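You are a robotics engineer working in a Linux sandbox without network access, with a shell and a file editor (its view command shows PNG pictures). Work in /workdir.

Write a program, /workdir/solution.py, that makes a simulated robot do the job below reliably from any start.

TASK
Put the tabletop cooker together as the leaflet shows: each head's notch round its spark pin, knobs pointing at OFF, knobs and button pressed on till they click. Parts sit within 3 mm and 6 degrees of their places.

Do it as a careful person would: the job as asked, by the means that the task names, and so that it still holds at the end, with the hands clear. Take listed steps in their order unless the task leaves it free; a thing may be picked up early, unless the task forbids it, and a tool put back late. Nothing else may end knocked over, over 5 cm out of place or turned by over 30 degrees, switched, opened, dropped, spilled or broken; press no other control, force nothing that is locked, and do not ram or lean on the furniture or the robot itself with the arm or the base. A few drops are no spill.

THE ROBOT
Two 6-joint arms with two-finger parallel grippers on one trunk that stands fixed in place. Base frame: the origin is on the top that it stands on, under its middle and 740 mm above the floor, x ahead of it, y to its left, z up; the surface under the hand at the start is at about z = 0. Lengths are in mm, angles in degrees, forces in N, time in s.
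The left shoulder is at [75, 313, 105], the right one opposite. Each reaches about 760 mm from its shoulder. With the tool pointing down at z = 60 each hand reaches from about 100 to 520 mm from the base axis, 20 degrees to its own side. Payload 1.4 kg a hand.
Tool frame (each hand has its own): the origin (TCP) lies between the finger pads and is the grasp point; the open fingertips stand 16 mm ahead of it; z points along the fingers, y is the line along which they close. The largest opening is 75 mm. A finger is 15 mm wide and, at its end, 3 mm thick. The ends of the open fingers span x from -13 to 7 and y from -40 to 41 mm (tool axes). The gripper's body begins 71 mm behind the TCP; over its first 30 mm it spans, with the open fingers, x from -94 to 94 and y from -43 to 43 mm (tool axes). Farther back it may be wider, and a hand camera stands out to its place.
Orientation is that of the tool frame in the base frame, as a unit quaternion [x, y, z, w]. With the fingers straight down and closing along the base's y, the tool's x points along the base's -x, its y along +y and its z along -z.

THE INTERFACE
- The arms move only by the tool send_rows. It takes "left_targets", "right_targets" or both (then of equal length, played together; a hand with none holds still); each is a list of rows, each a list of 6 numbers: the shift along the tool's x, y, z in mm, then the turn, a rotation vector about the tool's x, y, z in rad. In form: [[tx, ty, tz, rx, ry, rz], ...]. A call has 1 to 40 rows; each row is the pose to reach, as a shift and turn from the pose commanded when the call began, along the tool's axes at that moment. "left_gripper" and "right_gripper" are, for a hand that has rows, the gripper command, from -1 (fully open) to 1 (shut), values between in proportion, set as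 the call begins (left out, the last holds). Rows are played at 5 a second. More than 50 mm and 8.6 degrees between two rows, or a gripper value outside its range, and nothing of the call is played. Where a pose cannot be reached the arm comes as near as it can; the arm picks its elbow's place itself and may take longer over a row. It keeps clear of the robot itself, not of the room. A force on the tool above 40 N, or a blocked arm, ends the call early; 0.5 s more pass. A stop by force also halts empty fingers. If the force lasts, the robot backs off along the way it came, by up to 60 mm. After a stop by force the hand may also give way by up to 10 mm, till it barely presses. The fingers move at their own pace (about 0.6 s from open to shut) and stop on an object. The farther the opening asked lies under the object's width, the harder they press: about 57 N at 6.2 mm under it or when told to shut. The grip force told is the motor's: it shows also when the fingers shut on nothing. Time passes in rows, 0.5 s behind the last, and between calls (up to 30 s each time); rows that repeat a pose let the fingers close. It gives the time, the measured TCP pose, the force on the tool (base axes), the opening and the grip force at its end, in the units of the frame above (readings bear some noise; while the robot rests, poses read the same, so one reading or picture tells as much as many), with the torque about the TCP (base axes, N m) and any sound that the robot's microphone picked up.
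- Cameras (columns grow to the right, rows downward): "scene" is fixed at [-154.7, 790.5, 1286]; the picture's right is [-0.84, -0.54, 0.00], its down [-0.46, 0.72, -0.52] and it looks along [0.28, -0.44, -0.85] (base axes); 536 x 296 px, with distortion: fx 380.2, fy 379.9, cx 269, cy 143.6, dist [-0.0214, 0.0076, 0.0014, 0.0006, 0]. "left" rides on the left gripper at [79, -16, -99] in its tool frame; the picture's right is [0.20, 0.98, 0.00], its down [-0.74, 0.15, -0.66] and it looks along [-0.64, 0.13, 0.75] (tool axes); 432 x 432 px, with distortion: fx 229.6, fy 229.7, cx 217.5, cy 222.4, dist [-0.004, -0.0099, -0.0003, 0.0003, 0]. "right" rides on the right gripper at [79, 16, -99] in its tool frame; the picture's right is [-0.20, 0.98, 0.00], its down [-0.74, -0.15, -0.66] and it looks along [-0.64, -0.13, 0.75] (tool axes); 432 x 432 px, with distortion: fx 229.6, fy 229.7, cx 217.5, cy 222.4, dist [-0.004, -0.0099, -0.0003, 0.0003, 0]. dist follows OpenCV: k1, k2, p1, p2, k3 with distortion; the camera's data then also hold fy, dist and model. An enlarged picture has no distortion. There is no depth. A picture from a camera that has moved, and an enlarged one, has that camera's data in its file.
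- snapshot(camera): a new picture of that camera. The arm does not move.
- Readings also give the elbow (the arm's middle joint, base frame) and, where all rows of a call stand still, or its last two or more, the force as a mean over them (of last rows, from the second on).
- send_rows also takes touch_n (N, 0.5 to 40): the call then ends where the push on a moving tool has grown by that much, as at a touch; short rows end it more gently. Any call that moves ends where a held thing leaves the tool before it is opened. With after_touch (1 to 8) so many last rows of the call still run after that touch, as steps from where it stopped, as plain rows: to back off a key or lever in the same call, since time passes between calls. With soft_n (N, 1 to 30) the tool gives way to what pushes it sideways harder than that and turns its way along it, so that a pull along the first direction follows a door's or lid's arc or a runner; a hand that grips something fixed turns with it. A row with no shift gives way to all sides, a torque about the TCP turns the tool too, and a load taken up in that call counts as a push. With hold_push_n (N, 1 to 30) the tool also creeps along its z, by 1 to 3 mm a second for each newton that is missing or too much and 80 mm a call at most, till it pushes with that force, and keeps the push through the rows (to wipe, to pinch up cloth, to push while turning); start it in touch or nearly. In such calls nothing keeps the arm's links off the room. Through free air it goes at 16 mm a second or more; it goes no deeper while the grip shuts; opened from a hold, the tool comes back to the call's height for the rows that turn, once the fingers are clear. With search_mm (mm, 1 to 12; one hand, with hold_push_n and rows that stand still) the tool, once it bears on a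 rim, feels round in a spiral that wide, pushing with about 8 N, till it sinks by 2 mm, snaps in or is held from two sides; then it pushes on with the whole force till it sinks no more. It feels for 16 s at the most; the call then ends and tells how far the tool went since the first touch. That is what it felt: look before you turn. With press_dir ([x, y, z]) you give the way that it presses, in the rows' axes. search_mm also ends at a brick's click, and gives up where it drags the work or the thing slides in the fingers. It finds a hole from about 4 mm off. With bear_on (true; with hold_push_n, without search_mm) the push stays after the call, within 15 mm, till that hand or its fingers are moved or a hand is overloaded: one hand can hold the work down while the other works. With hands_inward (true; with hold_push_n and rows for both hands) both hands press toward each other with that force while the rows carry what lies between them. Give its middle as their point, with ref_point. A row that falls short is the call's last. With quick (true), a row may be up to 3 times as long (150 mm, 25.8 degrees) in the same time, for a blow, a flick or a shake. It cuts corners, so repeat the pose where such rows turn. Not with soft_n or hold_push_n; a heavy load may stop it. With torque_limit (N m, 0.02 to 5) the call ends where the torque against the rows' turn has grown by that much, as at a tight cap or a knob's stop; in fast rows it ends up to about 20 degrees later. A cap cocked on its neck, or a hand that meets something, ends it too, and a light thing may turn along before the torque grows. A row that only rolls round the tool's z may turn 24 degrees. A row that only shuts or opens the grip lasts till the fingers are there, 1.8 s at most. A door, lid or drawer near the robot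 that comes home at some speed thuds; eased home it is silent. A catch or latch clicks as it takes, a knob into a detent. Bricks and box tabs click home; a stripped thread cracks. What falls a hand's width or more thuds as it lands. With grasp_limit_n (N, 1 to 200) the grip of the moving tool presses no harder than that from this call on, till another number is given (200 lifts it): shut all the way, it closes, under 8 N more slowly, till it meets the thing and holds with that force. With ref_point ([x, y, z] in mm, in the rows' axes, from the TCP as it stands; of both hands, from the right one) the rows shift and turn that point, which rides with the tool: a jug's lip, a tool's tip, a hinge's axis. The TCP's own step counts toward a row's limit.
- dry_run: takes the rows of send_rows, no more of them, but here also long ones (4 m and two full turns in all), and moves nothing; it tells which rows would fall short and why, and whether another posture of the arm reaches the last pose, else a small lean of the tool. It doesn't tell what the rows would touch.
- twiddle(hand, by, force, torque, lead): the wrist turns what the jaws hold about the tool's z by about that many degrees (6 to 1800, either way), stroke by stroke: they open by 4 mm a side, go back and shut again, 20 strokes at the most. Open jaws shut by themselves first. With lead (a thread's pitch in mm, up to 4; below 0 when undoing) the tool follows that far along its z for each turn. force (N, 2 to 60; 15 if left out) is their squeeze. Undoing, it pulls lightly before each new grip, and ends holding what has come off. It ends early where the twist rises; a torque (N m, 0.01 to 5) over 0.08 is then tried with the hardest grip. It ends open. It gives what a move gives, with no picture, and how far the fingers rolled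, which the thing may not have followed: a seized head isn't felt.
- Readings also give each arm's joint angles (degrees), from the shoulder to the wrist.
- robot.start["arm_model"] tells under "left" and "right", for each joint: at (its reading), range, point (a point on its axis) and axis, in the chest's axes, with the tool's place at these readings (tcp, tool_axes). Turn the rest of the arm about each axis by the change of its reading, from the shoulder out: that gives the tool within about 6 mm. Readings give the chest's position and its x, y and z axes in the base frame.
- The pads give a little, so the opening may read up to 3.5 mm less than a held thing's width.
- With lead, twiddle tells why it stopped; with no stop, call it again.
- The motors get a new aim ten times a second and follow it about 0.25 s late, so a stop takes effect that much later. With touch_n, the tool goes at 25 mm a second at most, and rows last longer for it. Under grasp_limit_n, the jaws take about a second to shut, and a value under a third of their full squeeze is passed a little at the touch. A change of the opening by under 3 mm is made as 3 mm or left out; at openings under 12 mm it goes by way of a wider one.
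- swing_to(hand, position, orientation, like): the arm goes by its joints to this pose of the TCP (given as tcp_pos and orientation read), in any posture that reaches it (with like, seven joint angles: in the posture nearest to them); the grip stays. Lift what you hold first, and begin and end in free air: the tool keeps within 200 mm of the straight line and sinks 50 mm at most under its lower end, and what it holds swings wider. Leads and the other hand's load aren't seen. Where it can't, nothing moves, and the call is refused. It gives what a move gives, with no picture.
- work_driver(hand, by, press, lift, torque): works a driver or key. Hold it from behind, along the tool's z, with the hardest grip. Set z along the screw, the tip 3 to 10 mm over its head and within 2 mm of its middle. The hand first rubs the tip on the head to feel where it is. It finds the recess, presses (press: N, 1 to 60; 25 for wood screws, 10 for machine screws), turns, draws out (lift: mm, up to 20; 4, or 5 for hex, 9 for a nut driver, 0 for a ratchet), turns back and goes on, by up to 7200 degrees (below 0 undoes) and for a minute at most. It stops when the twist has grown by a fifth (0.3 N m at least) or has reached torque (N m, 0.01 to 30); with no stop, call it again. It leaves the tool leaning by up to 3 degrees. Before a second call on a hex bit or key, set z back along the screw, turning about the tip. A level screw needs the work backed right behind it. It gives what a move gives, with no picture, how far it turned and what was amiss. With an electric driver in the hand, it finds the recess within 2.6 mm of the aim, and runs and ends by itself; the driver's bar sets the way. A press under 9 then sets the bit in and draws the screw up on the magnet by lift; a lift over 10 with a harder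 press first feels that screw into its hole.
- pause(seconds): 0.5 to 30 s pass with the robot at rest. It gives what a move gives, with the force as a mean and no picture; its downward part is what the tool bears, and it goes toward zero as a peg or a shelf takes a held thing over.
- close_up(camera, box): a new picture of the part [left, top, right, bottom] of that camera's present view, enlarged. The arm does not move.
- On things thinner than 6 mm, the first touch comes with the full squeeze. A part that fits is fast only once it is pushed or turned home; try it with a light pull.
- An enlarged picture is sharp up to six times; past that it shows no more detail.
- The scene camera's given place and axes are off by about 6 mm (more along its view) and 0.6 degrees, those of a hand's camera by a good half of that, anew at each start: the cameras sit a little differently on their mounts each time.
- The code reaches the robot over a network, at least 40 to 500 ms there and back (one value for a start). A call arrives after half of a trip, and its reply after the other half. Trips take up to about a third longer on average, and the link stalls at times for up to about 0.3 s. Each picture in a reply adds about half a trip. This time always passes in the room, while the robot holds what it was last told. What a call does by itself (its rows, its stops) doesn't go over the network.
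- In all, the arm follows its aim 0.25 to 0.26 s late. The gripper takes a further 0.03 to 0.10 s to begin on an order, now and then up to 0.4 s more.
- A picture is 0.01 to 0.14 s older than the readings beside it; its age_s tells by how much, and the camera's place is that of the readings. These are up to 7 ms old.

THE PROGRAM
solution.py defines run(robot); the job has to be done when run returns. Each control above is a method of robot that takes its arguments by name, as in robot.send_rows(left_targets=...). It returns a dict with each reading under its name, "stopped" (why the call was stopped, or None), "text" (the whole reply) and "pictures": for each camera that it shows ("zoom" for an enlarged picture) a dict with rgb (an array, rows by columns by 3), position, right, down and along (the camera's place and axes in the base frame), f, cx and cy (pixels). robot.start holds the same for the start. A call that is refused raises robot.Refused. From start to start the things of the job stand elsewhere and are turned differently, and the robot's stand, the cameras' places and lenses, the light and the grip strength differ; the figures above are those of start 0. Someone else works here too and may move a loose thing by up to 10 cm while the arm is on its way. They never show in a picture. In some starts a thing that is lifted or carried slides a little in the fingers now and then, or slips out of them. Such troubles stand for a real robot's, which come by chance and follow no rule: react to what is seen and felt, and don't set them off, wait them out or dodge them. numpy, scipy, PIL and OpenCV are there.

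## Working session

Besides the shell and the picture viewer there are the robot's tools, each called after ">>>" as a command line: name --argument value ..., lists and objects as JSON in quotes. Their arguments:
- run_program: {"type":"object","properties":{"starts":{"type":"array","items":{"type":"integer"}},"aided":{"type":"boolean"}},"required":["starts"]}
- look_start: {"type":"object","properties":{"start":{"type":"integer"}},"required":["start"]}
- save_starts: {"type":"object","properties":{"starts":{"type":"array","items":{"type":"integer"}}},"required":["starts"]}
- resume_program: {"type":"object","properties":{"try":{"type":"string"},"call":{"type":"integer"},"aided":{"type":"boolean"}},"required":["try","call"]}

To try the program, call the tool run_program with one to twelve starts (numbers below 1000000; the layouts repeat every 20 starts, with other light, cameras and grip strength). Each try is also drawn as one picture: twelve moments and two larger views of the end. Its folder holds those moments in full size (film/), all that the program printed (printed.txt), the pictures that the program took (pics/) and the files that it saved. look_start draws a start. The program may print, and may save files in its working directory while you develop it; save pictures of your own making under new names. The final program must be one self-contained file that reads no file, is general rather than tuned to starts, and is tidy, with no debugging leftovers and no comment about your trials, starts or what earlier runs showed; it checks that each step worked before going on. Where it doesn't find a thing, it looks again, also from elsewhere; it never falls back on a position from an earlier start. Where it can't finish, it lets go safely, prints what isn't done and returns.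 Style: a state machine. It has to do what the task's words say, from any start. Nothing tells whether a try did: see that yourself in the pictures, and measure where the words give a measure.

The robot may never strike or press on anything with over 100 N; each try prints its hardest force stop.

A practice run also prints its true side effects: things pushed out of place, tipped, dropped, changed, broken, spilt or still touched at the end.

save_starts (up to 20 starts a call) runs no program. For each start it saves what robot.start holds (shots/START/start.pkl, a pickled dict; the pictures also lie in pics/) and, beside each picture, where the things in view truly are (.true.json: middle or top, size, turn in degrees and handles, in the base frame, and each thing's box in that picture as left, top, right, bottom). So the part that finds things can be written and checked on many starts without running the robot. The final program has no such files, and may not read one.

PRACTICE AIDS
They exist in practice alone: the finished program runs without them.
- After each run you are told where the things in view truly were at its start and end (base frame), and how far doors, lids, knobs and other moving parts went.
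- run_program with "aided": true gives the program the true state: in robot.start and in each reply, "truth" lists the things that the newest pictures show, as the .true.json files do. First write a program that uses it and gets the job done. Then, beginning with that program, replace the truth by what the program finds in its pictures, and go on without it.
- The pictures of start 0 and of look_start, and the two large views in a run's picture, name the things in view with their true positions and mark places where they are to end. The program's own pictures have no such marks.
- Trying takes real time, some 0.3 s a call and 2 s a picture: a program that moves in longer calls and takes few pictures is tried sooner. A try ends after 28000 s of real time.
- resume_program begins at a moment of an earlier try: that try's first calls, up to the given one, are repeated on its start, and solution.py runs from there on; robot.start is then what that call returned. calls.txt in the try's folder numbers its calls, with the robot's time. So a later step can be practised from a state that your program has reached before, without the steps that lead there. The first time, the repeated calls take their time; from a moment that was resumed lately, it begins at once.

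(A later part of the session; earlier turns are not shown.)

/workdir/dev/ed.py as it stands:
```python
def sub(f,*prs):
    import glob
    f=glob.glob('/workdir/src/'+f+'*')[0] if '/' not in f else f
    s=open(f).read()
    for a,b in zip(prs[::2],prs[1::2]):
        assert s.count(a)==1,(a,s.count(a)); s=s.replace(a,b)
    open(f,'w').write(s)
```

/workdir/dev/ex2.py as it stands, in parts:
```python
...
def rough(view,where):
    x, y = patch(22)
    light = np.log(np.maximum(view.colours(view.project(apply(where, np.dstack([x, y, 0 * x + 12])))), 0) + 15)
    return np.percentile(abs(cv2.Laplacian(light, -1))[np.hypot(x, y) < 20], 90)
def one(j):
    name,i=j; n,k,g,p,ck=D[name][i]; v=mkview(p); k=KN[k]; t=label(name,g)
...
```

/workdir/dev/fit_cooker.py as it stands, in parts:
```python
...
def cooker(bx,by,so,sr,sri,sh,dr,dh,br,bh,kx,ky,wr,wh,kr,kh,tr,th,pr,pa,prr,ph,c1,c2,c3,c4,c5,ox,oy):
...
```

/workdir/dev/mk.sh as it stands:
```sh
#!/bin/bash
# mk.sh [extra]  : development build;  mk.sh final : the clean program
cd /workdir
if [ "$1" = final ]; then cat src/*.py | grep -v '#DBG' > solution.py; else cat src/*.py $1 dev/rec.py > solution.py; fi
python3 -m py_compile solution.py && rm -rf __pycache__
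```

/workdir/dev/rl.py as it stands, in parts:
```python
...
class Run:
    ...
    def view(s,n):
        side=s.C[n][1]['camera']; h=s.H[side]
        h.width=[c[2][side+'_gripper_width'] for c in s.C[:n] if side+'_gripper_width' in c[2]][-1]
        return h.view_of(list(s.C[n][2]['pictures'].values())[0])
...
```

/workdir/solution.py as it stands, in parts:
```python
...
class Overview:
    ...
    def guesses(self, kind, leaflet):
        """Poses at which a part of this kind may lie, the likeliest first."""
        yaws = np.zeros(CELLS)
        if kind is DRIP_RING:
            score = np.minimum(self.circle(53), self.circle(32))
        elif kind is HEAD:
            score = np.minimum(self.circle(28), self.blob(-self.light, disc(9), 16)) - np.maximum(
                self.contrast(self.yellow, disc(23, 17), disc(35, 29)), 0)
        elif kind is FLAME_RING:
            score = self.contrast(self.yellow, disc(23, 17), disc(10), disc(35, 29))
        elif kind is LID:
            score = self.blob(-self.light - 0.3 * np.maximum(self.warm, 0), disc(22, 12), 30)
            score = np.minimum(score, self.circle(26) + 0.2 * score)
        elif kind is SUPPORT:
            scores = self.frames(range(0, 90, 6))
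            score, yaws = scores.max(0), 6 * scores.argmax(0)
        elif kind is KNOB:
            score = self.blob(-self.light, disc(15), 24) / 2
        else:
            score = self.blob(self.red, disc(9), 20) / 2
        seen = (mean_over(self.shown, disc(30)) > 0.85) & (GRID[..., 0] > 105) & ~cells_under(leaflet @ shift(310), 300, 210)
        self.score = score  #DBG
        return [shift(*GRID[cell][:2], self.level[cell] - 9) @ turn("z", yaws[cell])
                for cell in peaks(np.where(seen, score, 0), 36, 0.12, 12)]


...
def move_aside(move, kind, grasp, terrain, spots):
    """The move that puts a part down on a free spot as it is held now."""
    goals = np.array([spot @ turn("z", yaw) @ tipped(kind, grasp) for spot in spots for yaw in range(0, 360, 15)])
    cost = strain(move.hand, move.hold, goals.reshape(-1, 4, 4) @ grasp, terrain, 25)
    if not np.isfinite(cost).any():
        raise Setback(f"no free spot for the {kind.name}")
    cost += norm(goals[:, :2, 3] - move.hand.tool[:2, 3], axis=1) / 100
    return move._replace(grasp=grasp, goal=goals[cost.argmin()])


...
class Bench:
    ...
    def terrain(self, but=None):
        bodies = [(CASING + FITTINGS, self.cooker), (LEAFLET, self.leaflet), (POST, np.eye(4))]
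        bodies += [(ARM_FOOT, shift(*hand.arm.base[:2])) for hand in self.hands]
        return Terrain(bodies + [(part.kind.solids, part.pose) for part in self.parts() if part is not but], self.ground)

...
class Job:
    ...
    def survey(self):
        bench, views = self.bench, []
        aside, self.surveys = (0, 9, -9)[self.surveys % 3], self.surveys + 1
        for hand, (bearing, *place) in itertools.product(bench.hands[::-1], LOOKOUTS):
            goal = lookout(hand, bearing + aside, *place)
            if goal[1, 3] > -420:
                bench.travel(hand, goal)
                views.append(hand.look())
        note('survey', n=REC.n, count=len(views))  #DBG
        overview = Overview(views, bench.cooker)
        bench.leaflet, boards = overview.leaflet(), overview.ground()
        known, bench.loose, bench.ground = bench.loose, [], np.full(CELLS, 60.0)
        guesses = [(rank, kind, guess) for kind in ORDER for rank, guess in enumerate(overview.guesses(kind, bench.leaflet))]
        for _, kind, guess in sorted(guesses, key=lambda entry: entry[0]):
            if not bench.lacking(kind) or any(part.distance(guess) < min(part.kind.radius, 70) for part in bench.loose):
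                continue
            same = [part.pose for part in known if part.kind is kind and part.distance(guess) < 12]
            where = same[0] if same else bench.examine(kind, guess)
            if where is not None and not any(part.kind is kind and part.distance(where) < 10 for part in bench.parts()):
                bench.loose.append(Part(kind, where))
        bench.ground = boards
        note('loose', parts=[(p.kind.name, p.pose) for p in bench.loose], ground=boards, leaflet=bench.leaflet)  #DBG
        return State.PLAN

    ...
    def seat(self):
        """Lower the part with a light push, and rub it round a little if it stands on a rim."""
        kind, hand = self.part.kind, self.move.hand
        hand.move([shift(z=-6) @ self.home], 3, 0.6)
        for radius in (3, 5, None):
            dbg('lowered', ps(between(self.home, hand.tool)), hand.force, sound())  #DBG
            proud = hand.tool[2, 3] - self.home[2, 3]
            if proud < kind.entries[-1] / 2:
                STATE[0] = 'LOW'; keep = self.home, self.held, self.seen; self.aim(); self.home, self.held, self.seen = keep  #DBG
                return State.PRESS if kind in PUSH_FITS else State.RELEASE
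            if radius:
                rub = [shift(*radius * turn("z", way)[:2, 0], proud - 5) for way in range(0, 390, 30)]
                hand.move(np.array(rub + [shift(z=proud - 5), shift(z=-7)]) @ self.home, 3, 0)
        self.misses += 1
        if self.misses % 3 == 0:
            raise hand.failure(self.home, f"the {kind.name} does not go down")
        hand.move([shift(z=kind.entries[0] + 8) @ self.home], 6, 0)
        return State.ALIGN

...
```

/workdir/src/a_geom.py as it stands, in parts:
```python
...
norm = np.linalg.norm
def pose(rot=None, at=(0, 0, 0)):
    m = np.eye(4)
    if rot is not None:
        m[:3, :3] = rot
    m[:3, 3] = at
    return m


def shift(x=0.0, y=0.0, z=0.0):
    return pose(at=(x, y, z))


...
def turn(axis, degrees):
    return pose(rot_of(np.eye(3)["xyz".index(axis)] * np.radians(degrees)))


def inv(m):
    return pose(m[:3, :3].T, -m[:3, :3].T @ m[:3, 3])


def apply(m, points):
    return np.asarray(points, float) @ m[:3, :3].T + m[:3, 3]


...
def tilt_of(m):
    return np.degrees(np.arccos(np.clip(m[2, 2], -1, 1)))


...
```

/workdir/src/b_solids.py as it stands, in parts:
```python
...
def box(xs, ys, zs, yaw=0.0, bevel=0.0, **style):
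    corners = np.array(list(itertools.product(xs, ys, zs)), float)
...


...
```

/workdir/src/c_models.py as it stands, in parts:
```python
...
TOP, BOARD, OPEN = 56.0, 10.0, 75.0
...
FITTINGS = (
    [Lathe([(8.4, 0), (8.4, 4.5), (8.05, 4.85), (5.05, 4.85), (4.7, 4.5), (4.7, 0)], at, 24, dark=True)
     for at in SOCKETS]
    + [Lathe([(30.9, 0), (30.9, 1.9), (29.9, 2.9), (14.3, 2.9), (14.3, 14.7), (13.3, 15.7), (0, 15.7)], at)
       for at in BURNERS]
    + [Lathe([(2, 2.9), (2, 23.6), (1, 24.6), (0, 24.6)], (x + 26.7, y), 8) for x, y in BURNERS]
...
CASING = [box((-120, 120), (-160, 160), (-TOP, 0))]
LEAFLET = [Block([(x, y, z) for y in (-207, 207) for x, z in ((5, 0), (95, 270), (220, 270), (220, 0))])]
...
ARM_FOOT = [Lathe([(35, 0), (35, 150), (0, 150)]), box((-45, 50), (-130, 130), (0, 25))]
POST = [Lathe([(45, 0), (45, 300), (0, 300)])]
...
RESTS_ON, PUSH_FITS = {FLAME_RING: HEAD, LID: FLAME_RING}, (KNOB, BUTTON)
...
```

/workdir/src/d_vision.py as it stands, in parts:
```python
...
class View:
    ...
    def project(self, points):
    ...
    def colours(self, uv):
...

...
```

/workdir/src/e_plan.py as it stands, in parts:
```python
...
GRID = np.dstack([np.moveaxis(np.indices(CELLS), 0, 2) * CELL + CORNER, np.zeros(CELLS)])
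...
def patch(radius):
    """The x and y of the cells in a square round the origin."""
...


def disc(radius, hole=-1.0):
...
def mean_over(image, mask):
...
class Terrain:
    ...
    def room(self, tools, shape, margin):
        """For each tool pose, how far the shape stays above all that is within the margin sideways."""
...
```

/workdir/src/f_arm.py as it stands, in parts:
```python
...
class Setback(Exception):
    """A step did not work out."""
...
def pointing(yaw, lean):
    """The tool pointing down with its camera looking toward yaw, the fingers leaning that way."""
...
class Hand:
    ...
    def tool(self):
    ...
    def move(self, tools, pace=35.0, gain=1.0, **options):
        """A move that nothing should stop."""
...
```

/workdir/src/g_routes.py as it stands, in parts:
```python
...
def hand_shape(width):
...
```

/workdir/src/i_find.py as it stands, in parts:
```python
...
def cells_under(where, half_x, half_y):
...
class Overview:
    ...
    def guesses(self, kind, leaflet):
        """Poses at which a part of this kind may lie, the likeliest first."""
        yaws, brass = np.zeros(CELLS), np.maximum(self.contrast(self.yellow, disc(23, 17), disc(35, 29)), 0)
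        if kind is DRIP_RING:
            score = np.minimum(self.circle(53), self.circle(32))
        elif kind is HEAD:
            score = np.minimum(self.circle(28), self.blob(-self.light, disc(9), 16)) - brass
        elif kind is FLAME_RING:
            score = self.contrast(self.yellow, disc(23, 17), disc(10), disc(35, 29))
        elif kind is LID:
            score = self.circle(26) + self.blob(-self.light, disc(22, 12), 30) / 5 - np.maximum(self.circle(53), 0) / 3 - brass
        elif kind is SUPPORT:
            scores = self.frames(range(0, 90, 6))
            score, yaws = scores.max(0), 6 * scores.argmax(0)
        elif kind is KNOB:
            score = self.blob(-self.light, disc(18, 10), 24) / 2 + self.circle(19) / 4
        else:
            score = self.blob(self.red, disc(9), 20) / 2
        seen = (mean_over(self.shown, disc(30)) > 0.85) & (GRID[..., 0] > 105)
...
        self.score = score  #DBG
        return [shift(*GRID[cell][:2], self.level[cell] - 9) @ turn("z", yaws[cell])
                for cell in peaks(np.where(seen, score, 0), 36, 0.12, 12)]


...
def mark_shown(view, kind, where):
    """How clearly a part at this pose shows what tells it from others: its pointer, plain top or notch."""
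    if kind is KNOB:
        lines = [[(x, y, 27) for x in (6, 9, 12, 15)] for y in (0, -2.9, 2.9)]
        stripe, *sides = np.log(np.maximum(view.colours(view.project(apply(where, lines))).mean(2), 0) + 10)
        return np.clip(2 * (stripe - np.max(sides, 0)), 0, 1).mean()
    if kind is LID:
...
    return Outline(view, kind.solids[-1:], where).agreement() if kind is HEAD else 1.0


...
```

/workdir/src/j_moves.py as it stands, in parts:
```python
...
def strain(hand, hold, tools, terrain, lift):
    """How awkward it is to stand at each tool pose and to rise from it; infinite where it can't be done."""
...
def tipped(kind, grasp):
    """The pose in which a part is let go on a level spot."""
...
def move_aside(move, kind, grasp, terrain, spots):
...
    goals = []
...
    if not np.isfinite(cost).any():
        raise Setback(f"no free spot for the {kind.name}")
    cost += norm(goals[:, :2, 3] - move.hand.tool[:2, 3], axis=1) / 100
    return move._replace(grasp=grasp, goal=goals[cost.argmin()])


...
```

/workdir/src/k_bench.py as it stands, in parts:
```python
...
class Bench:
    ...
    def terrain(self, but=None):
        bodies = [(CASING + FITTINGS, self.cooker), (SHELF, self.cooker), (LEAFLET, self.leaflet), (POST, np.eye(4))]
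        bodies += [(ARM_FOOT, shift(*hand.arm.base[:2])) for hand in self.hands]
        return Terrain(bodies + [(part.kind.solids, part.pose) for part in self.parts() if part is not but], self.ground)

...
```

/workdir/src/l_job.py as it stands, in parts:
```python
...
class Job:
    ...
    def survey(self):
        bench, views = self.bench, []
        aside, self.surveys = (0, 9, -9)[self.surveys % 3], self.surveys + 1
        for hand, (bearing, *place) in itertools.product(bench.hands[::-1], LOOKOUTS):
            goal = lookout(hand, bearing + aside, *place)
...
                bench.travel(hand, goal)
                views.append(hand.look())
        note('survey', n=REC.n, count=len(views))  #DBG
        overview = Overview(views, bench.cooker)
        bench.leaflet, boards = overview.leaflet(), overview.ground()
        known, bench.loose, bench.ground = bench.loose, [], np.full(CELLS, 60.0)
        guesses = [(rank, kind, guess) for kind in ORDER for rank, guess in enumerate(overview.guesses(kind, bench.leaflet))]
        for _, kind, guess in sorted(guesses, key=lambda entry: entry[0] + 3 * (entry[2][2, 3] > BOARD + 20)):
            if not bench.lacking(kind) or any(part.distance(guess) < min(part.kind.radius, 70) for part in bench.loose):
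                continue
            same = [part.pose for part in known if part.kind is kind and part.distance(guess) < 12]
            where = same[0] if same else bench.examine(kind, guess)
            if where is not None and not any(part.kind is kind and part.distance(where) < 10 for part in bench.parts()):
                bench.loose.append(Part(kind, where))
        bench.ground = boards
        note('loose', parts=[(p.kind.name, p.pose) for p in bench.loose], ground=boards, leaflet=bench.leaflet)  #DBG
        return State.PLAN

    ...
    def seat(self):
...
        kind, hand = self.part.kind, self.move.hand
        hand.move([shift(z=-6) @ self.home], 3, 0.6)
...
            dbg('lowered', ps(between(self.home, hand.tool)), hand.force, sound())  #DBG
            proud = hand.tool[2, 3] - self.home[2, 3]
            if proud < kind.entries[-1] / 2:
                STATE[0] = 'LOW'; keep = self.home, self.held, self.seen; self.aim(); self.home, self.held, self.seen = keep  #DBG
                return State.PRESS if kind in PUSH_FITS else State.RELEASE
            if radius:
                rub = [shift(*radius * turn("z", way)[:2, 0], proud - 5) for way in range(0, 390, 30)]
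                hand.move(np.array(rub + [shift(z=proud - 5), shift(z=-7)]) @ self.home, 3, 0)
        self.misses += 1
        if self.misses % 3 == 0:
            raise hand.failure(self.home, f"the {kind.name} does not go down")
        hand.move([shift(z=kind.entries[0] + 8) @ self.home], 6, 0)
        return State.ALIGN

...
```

View /workdir/dev/scenes_a.png

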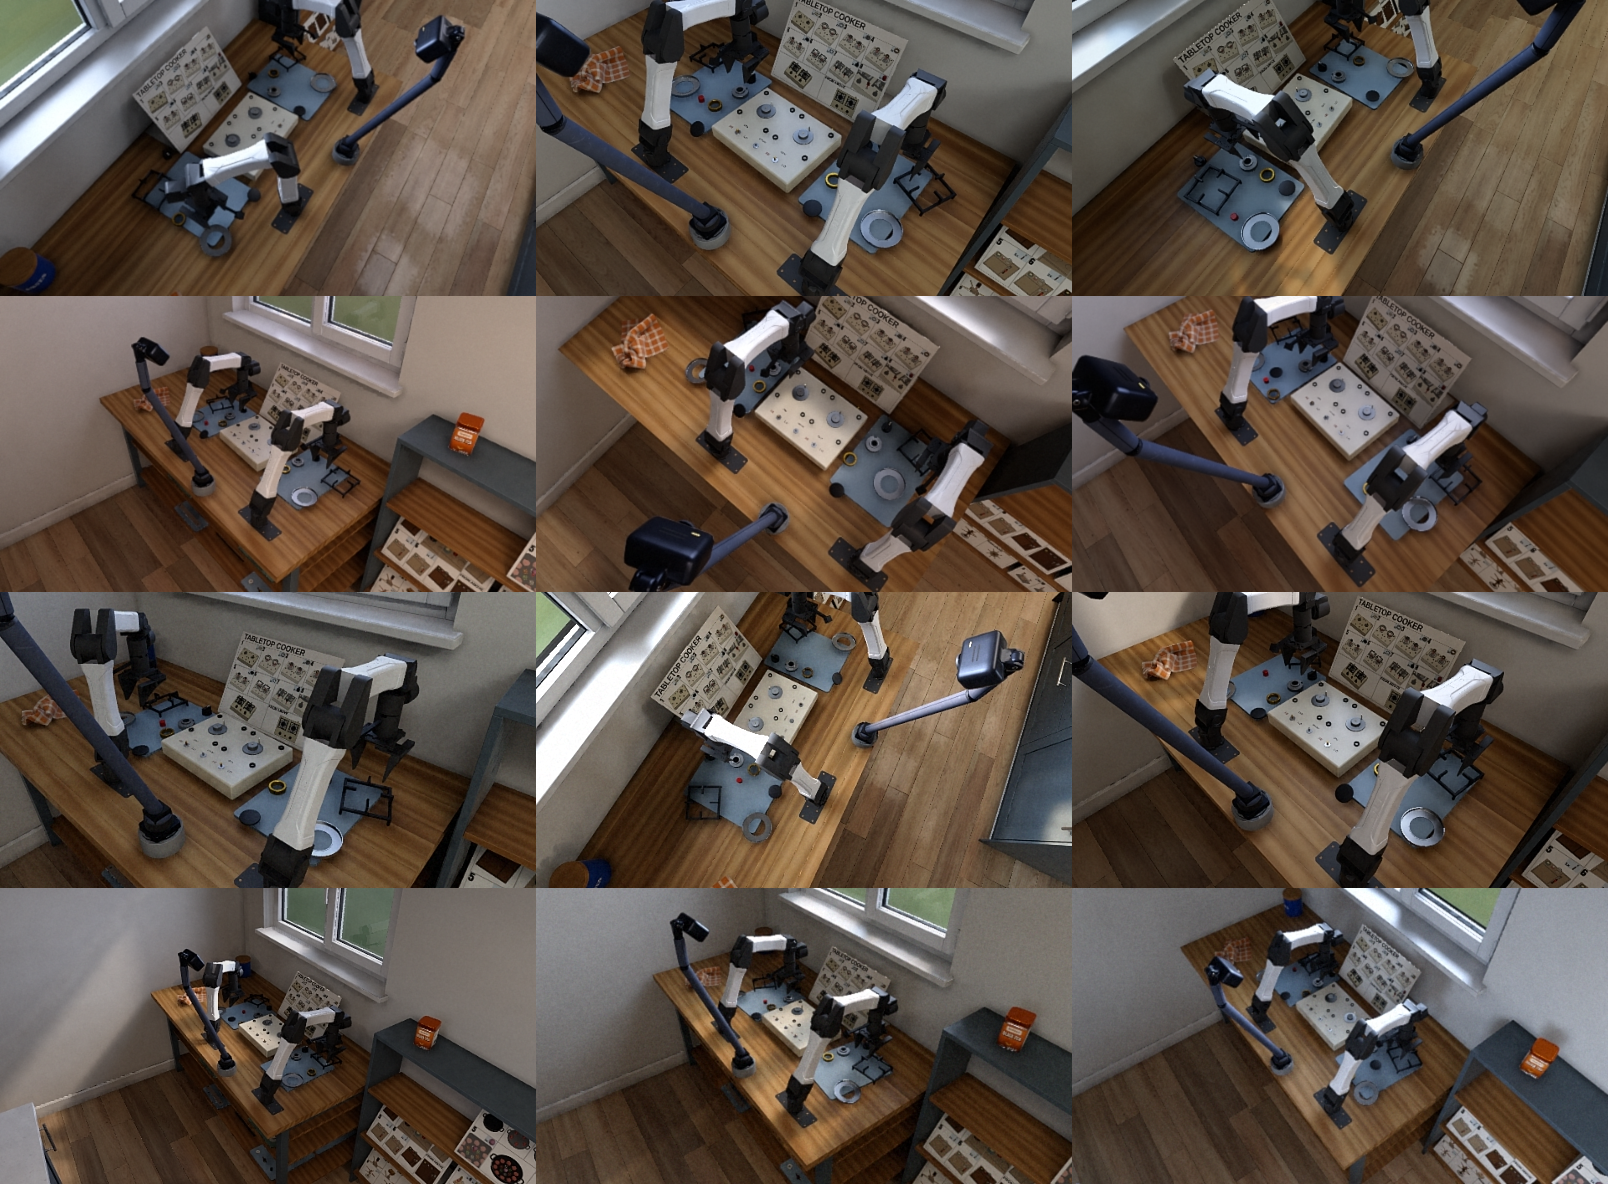

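```bash
cd /workdir/dev; export OMP_NUM_THREADS=1 OPENBLAS_NUM_THREADS=1; python3 - <<'E'
from ed import sub
sub('i_','''        x, y = patch(22)
        light = np.log(np.maximum(view.colours(view.project(apply(where, np.dstack([x, y, 0 * x + 12])))), 0) + 15)
        return float(np.clip(2 - np.percentile(abs(cv2.Laplacian(light, -1))[np.hypot(x, y) < 20], 90) / 0.15, 0, 1))
''','''        x, y = np.mgrid[-24:24:0.5, -24:24:0.5]
        top = view.colours(view.project(apply(where, np.dstack([x, y, 0 * x + kind.height])))).mean(2)
        slopes = np.hypot(*np.gradient(np.log(cv2.GaussianBlur(top, (0, 0), 2) + 30), 0.5))
        return np.clip(2 - np.percentile(slopes[np.hypot(x, y) < 20], 90) / 0.075, 0, 1)
''',
'''        seen = (mean_over(self.shown, disc(30)) > 0.85) & (GRID[..., 0] > 105) & ~cells_under(leaflet @ shift(310), 300, 210)
''','''        seen = (mean_over(self.shown, disc(30)) > 0.85) & (GRID[..., 0] > 105)
        seen &= cells_under(self.cooker, 330, 570) & ~cells_under(leaflet @ shift(310), 300, 210)
''')
sub('c_','''ARM_FOOT =''','''SHELF = [box((100, 400), (-900, -590), (-TOP, 400), pitch=50)]
ARM_FOOT =''')
sub('k_','bodies = [(CASING + FITTINGS, self.cooker), (LEAFLET','bodies = [(CASING + FITTINGS, self.cooker), (SHELF, self.cooker), (LEAFLET')
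sub('l_','''            if goal[1, 3] > -420:
''','''            if abs(goal[1, 3] - bench.cooker[1, 3]) < 580 and bench.terrain().room(goal, hand_shape(OPEN), 20) > 12:
''',
'''sorted(guesses, key=lambda entry: entry[0])''','''sorted(guesses, key=lambda entry: entry[0] + 3 * (entry[2][2, 3] > BOARD + 20))''',
'''        """Lower the part with a light push, and rub it round a little if it stands on a rim."""
''','''        """Lower the part with a light push. If it stands on a rim of the cooker, rub it round a little."""
''',
'for radius in (3, 5, None):','for radius in (0,) if kind in RESTS_ON else (3, 5, 0):')
sub('j_','''    """The move that puts a part down on a free spot as it is held now."""
    goals = np.array([spot @ turn("z", yaw) @ tipped(kind, grasp) for spot in spots for yaw in range(0, 360, 15)])
    cost = strain(move.hand, move.hold, goals.reshape(-1, 4, 4) @ grasp, terrain, 25)
    if not np.isfinite(cost).any():
        raise Setback(f"no free spot for the {kind.name}")
    cost += norm(goals[:, :2, 3] - move.hand.tool[:2, 3], axis=1) / 100
''','''    """The move that puts a part down on a free spot, as level as its present grasp allows."""
    goals = []
    for yaw, lean, cant in itertools.product(range(0, 360, 20), range(-20, 41, 5), (-12, 0, 12)):
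        where = pose((pointing(yaw, lean) @ turn("x", cant) @ inv(grasp))[:3, :3])
        goals += [spot @ shift(z=-apply(where, kind.skin)[:, 2].min()) @ where for spot in spots]
    goals = np.reshape(goals, (-1, 4, 4))
    cost = strain(move.hand, move.hold, goals @ grasp, terrain, 25) + [tilt_of(goal) / 2 for goal in goals]
    if not np.isfinite(cost).any():
        raise Setback(f"no free spot for the {kind.name}")
    cost += norm(goals[:, :2, 3] - move.hand.tool[:2, 3], axis=1) / 100
''')
E
cat p2.py | head -30
```

```text
from rl import *
def lean_of(g): return round(np.degrees(np.arctan2(-g[2,0],-g[2,2])))
for r in sys.argv[2:]:
    R=Run(r); L=R.notes('loose')[0]; b=R.bench; b.ground=L['ground']; b.leaflet=L['leaflet']; b.loose=[Part(KN[n],m) for n,m in L['parts']]
    for kind,index in STEPS:
        ps_=[p for p in b.loose if p.kind is kind]
        if not ps_: continue
        p=min(ps_,key=lambda p:p.pose[1,3])
        for it in range(5):
            T,seat=b.terrain(but=p),b.cooker@kind.seats[index]; st=rested(kind,p.pose,b.ground); t=time.time()
            m=d=move_to_seat(b.hands,kind,st,seat,T)
            if d.cost>DETOUR+5: m=min(d,move_to_rest(b.hands,kind,st,seat,T,free_spots(T,b.cooker,kind.radius)),key=lambda m:m.cost)
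            if m.hand is None: print(r,kind.name,'NO MOVE',pp(p.pose)); break
            if it or d.cost>float(sys.argv[1]): print(r,kind.name,index,pp(p.pose),m.hand.side,'%.1f %.1f'%(d.cost,m.cost),m.hold.width,'lean',lean_of(m.grasp),'cant',round(tilt_of(m.cant)),'seat' if m is d else pp(m.goal),m.hand.joints_for([p.pose@m.grasp@m.cant,m.goal@m.grasp]).round().astype(int).tolist(),'%.0fs'%(time.time()-t))
            if m is d: break
            p.pose=shift(*m.goal[:2,3],b.ground[cell_of(m.goal[:3,3])])@turn('z',yaw_of(m.goal))
        b.loose.remove(p); b.seated[kind,index]=kind.seats[index]
h=b.hands[0]; print([round(h.joints_for(lookout(h,*l))[1]) for l in LOOKOUTS])
```

```bash
cd /workdir/dev; export OMP_NUM_THREADS=1 OPENBLAS_NUM_THREADS=1; (timeout 500 python3 p2.py 25 $(ls ../runs | grep -E '^01[23]') > /tmp/a.txt 2>&1 &  timeout 500 python3 p2.py 25 $(ls ../runs | grep -E '^01[15]') > /tmp/b.txt 2>&1; wait); cat /tmp/a.txt /tmp/b.txt | cut -c1-130 | grep -v ' seat ' ; ./mk.sh
```

```text
012_start0 knob 1 (587.2 375.9 1.1 y174.6 t1.0) left inf 23.0 11.5 lean 25 cant 10 (286.0 460.0 10.0 y150.0 t0.0) [[12, 56, 30, 75
012_start1 lid 1 (213.4 294.3 7.0 y0.1 t32.2) left inf 30.1 52 lean -45 cant 5 (272.0 326.0 16.2 y-30.0 t23.0) [[5, 2, 116, 77, 5,
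012_start10 knob 1 (533.2 370.3 8.6 y-164.3 t26.2) left inf 23.3 35 lean 40 cant 0 (370.0 448.0 11.5 y-90.0 t5.0) [[11, 53, 35, 83
012_start12 knob 0 (526.7 -37.5 5.3 y138.4 t1.9) right inf 12.8 35 lean 20 cant 0 (136.0 96.0 0.0 y-150.0 t0.0) [[30, 56, 29, 74, 
012_start12 knob 1 (582.5 494.6 -1.3 y113.3 t2.2) left inf 20.2 35 lean 20 cant 10 (284.0 488.0 10.0 y120.0 t0.0) [[24, 57, 32, 67
012_start13 knob 1 (487.6 395.2 8.6 y41.9 t30.9) left inf 14.3 35 lean 30 cant 0 (342.0 498.0 10.0 y60.0 t0.0) [[10, 50, 42, 86, -
012_start4 lid 1 (211.5 345.5 8.2 y0.1 t33.4) left inf 28.1 52 lean -40 cant 5 (282.0 388.0 14.9 y-30.0 t18.0) [[18, -2, 118, 73, 
012_start4 knob 1 (567.4 400.5 0.7 y154.3 t0.6) left inf 13.1 35 lean 20 cant 0 (160.0 94.0 0.0 y30.0 t0.0) [[11, 53, 37, 73, -8, 
013_start14 knob 1 (590.4 331.0 0.1 y88.0 t1.9) left inf 28.0 35 lean 40 cant 0 (290.0 436.0 11.5 y150.0 t5.0) [[10, 46, 55, 56, 3
013_start20 knob 1 (587.3 376.2 1.4 y174.7 t0.7) left inf 19.3 11.5 lean 25 cant 5 (286.0 462.0 10.0 y150.0 t0.0) [[10, 53, 35, 71
013_start3 lid 1 (210.6 310.3 6.8 y0.1 t31.4) left inf 27.5 52 lean -45 cant 0 (302.0 332.0 16.2 y0.0 t23.0) [[3, -2, 119, 73, -1,
013_start6 knob 0 (488.0 -116.7 4.3 y84.7 t30.2) right inf 23.3 35 lean 40 cant 0 (314.0 -142.0 11.5 y60.0 t5.0) [[14, 49, 45, 78,
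013_start7 knob 1 (510.0 352.4 9.2 y-170.8 t0.8) left inf 11.6 11.5 lean 10 cant 0 (176.0 162.0 0.0 y60.0 t0.0) [[6, 45, 47, 80, -
[-12, -11, -11, -6, -6, -6, -7, 17, 17]
011_start1 lid 1 (213.9 294.8 6.1 y0.1 t32.3) left inf 30.0 52 lean -45 cant 5 (272.0 326.0 16.2 y-30.0 t23.0) [[5, 2, 116, 76, 5,
015_start15 knob 0 (505.2 -72.8 5.2 y-166.2 t0.9) right inf 9.4 11.5 lean 15 cant 0 (148.0 90.0 0.0 y-90.0 t0.0) [[28, 47, 41, 73,
015_start15 knob 1 (545.7 431.1 8.9 y171.3 t22.7) left inf 27.5 11.5 lean 45 cant 0 (374.0 534.0 13.0 y150.0 t10.0) [[16, 57, 28, 
015_start26 knob 0 (488.2 -118.6 4.7 y83.0 t31.1) right inf 23.2 35 lean 40 cant 0 (314.0 -140.0 11.5 y60.0 t5.0) [[14, 50, 44, 79
015_start28 knob 0 (540.4 -183.7 5.5 y-69.9 t26.3) right inf 21.2 35 lean 40 cant 0 (168.0 156.0 1.5 y-30.0 t5.0) [[7, 57, 29, 84,
015_start36 knob 0 (540.8 -233.2 3.2 y-120.9 t24.9) right inf 22.0 35 lean 40 cant 5 (156.0 -6.0 1.5 y-60.0 t5.0) [[6, 50, 42, 75,
015_start59 knob 1 (499.6 236.6 8.4 y-132.6 t0.9) left inf 11.4 11.5 lean 10 cant 0 (128.0 100.0 0.0 y90.0 t0.0) [[-7, 45, 47, 86,
[-14, -15, -14, -9, -10, -10, -8, 13, 13]
```

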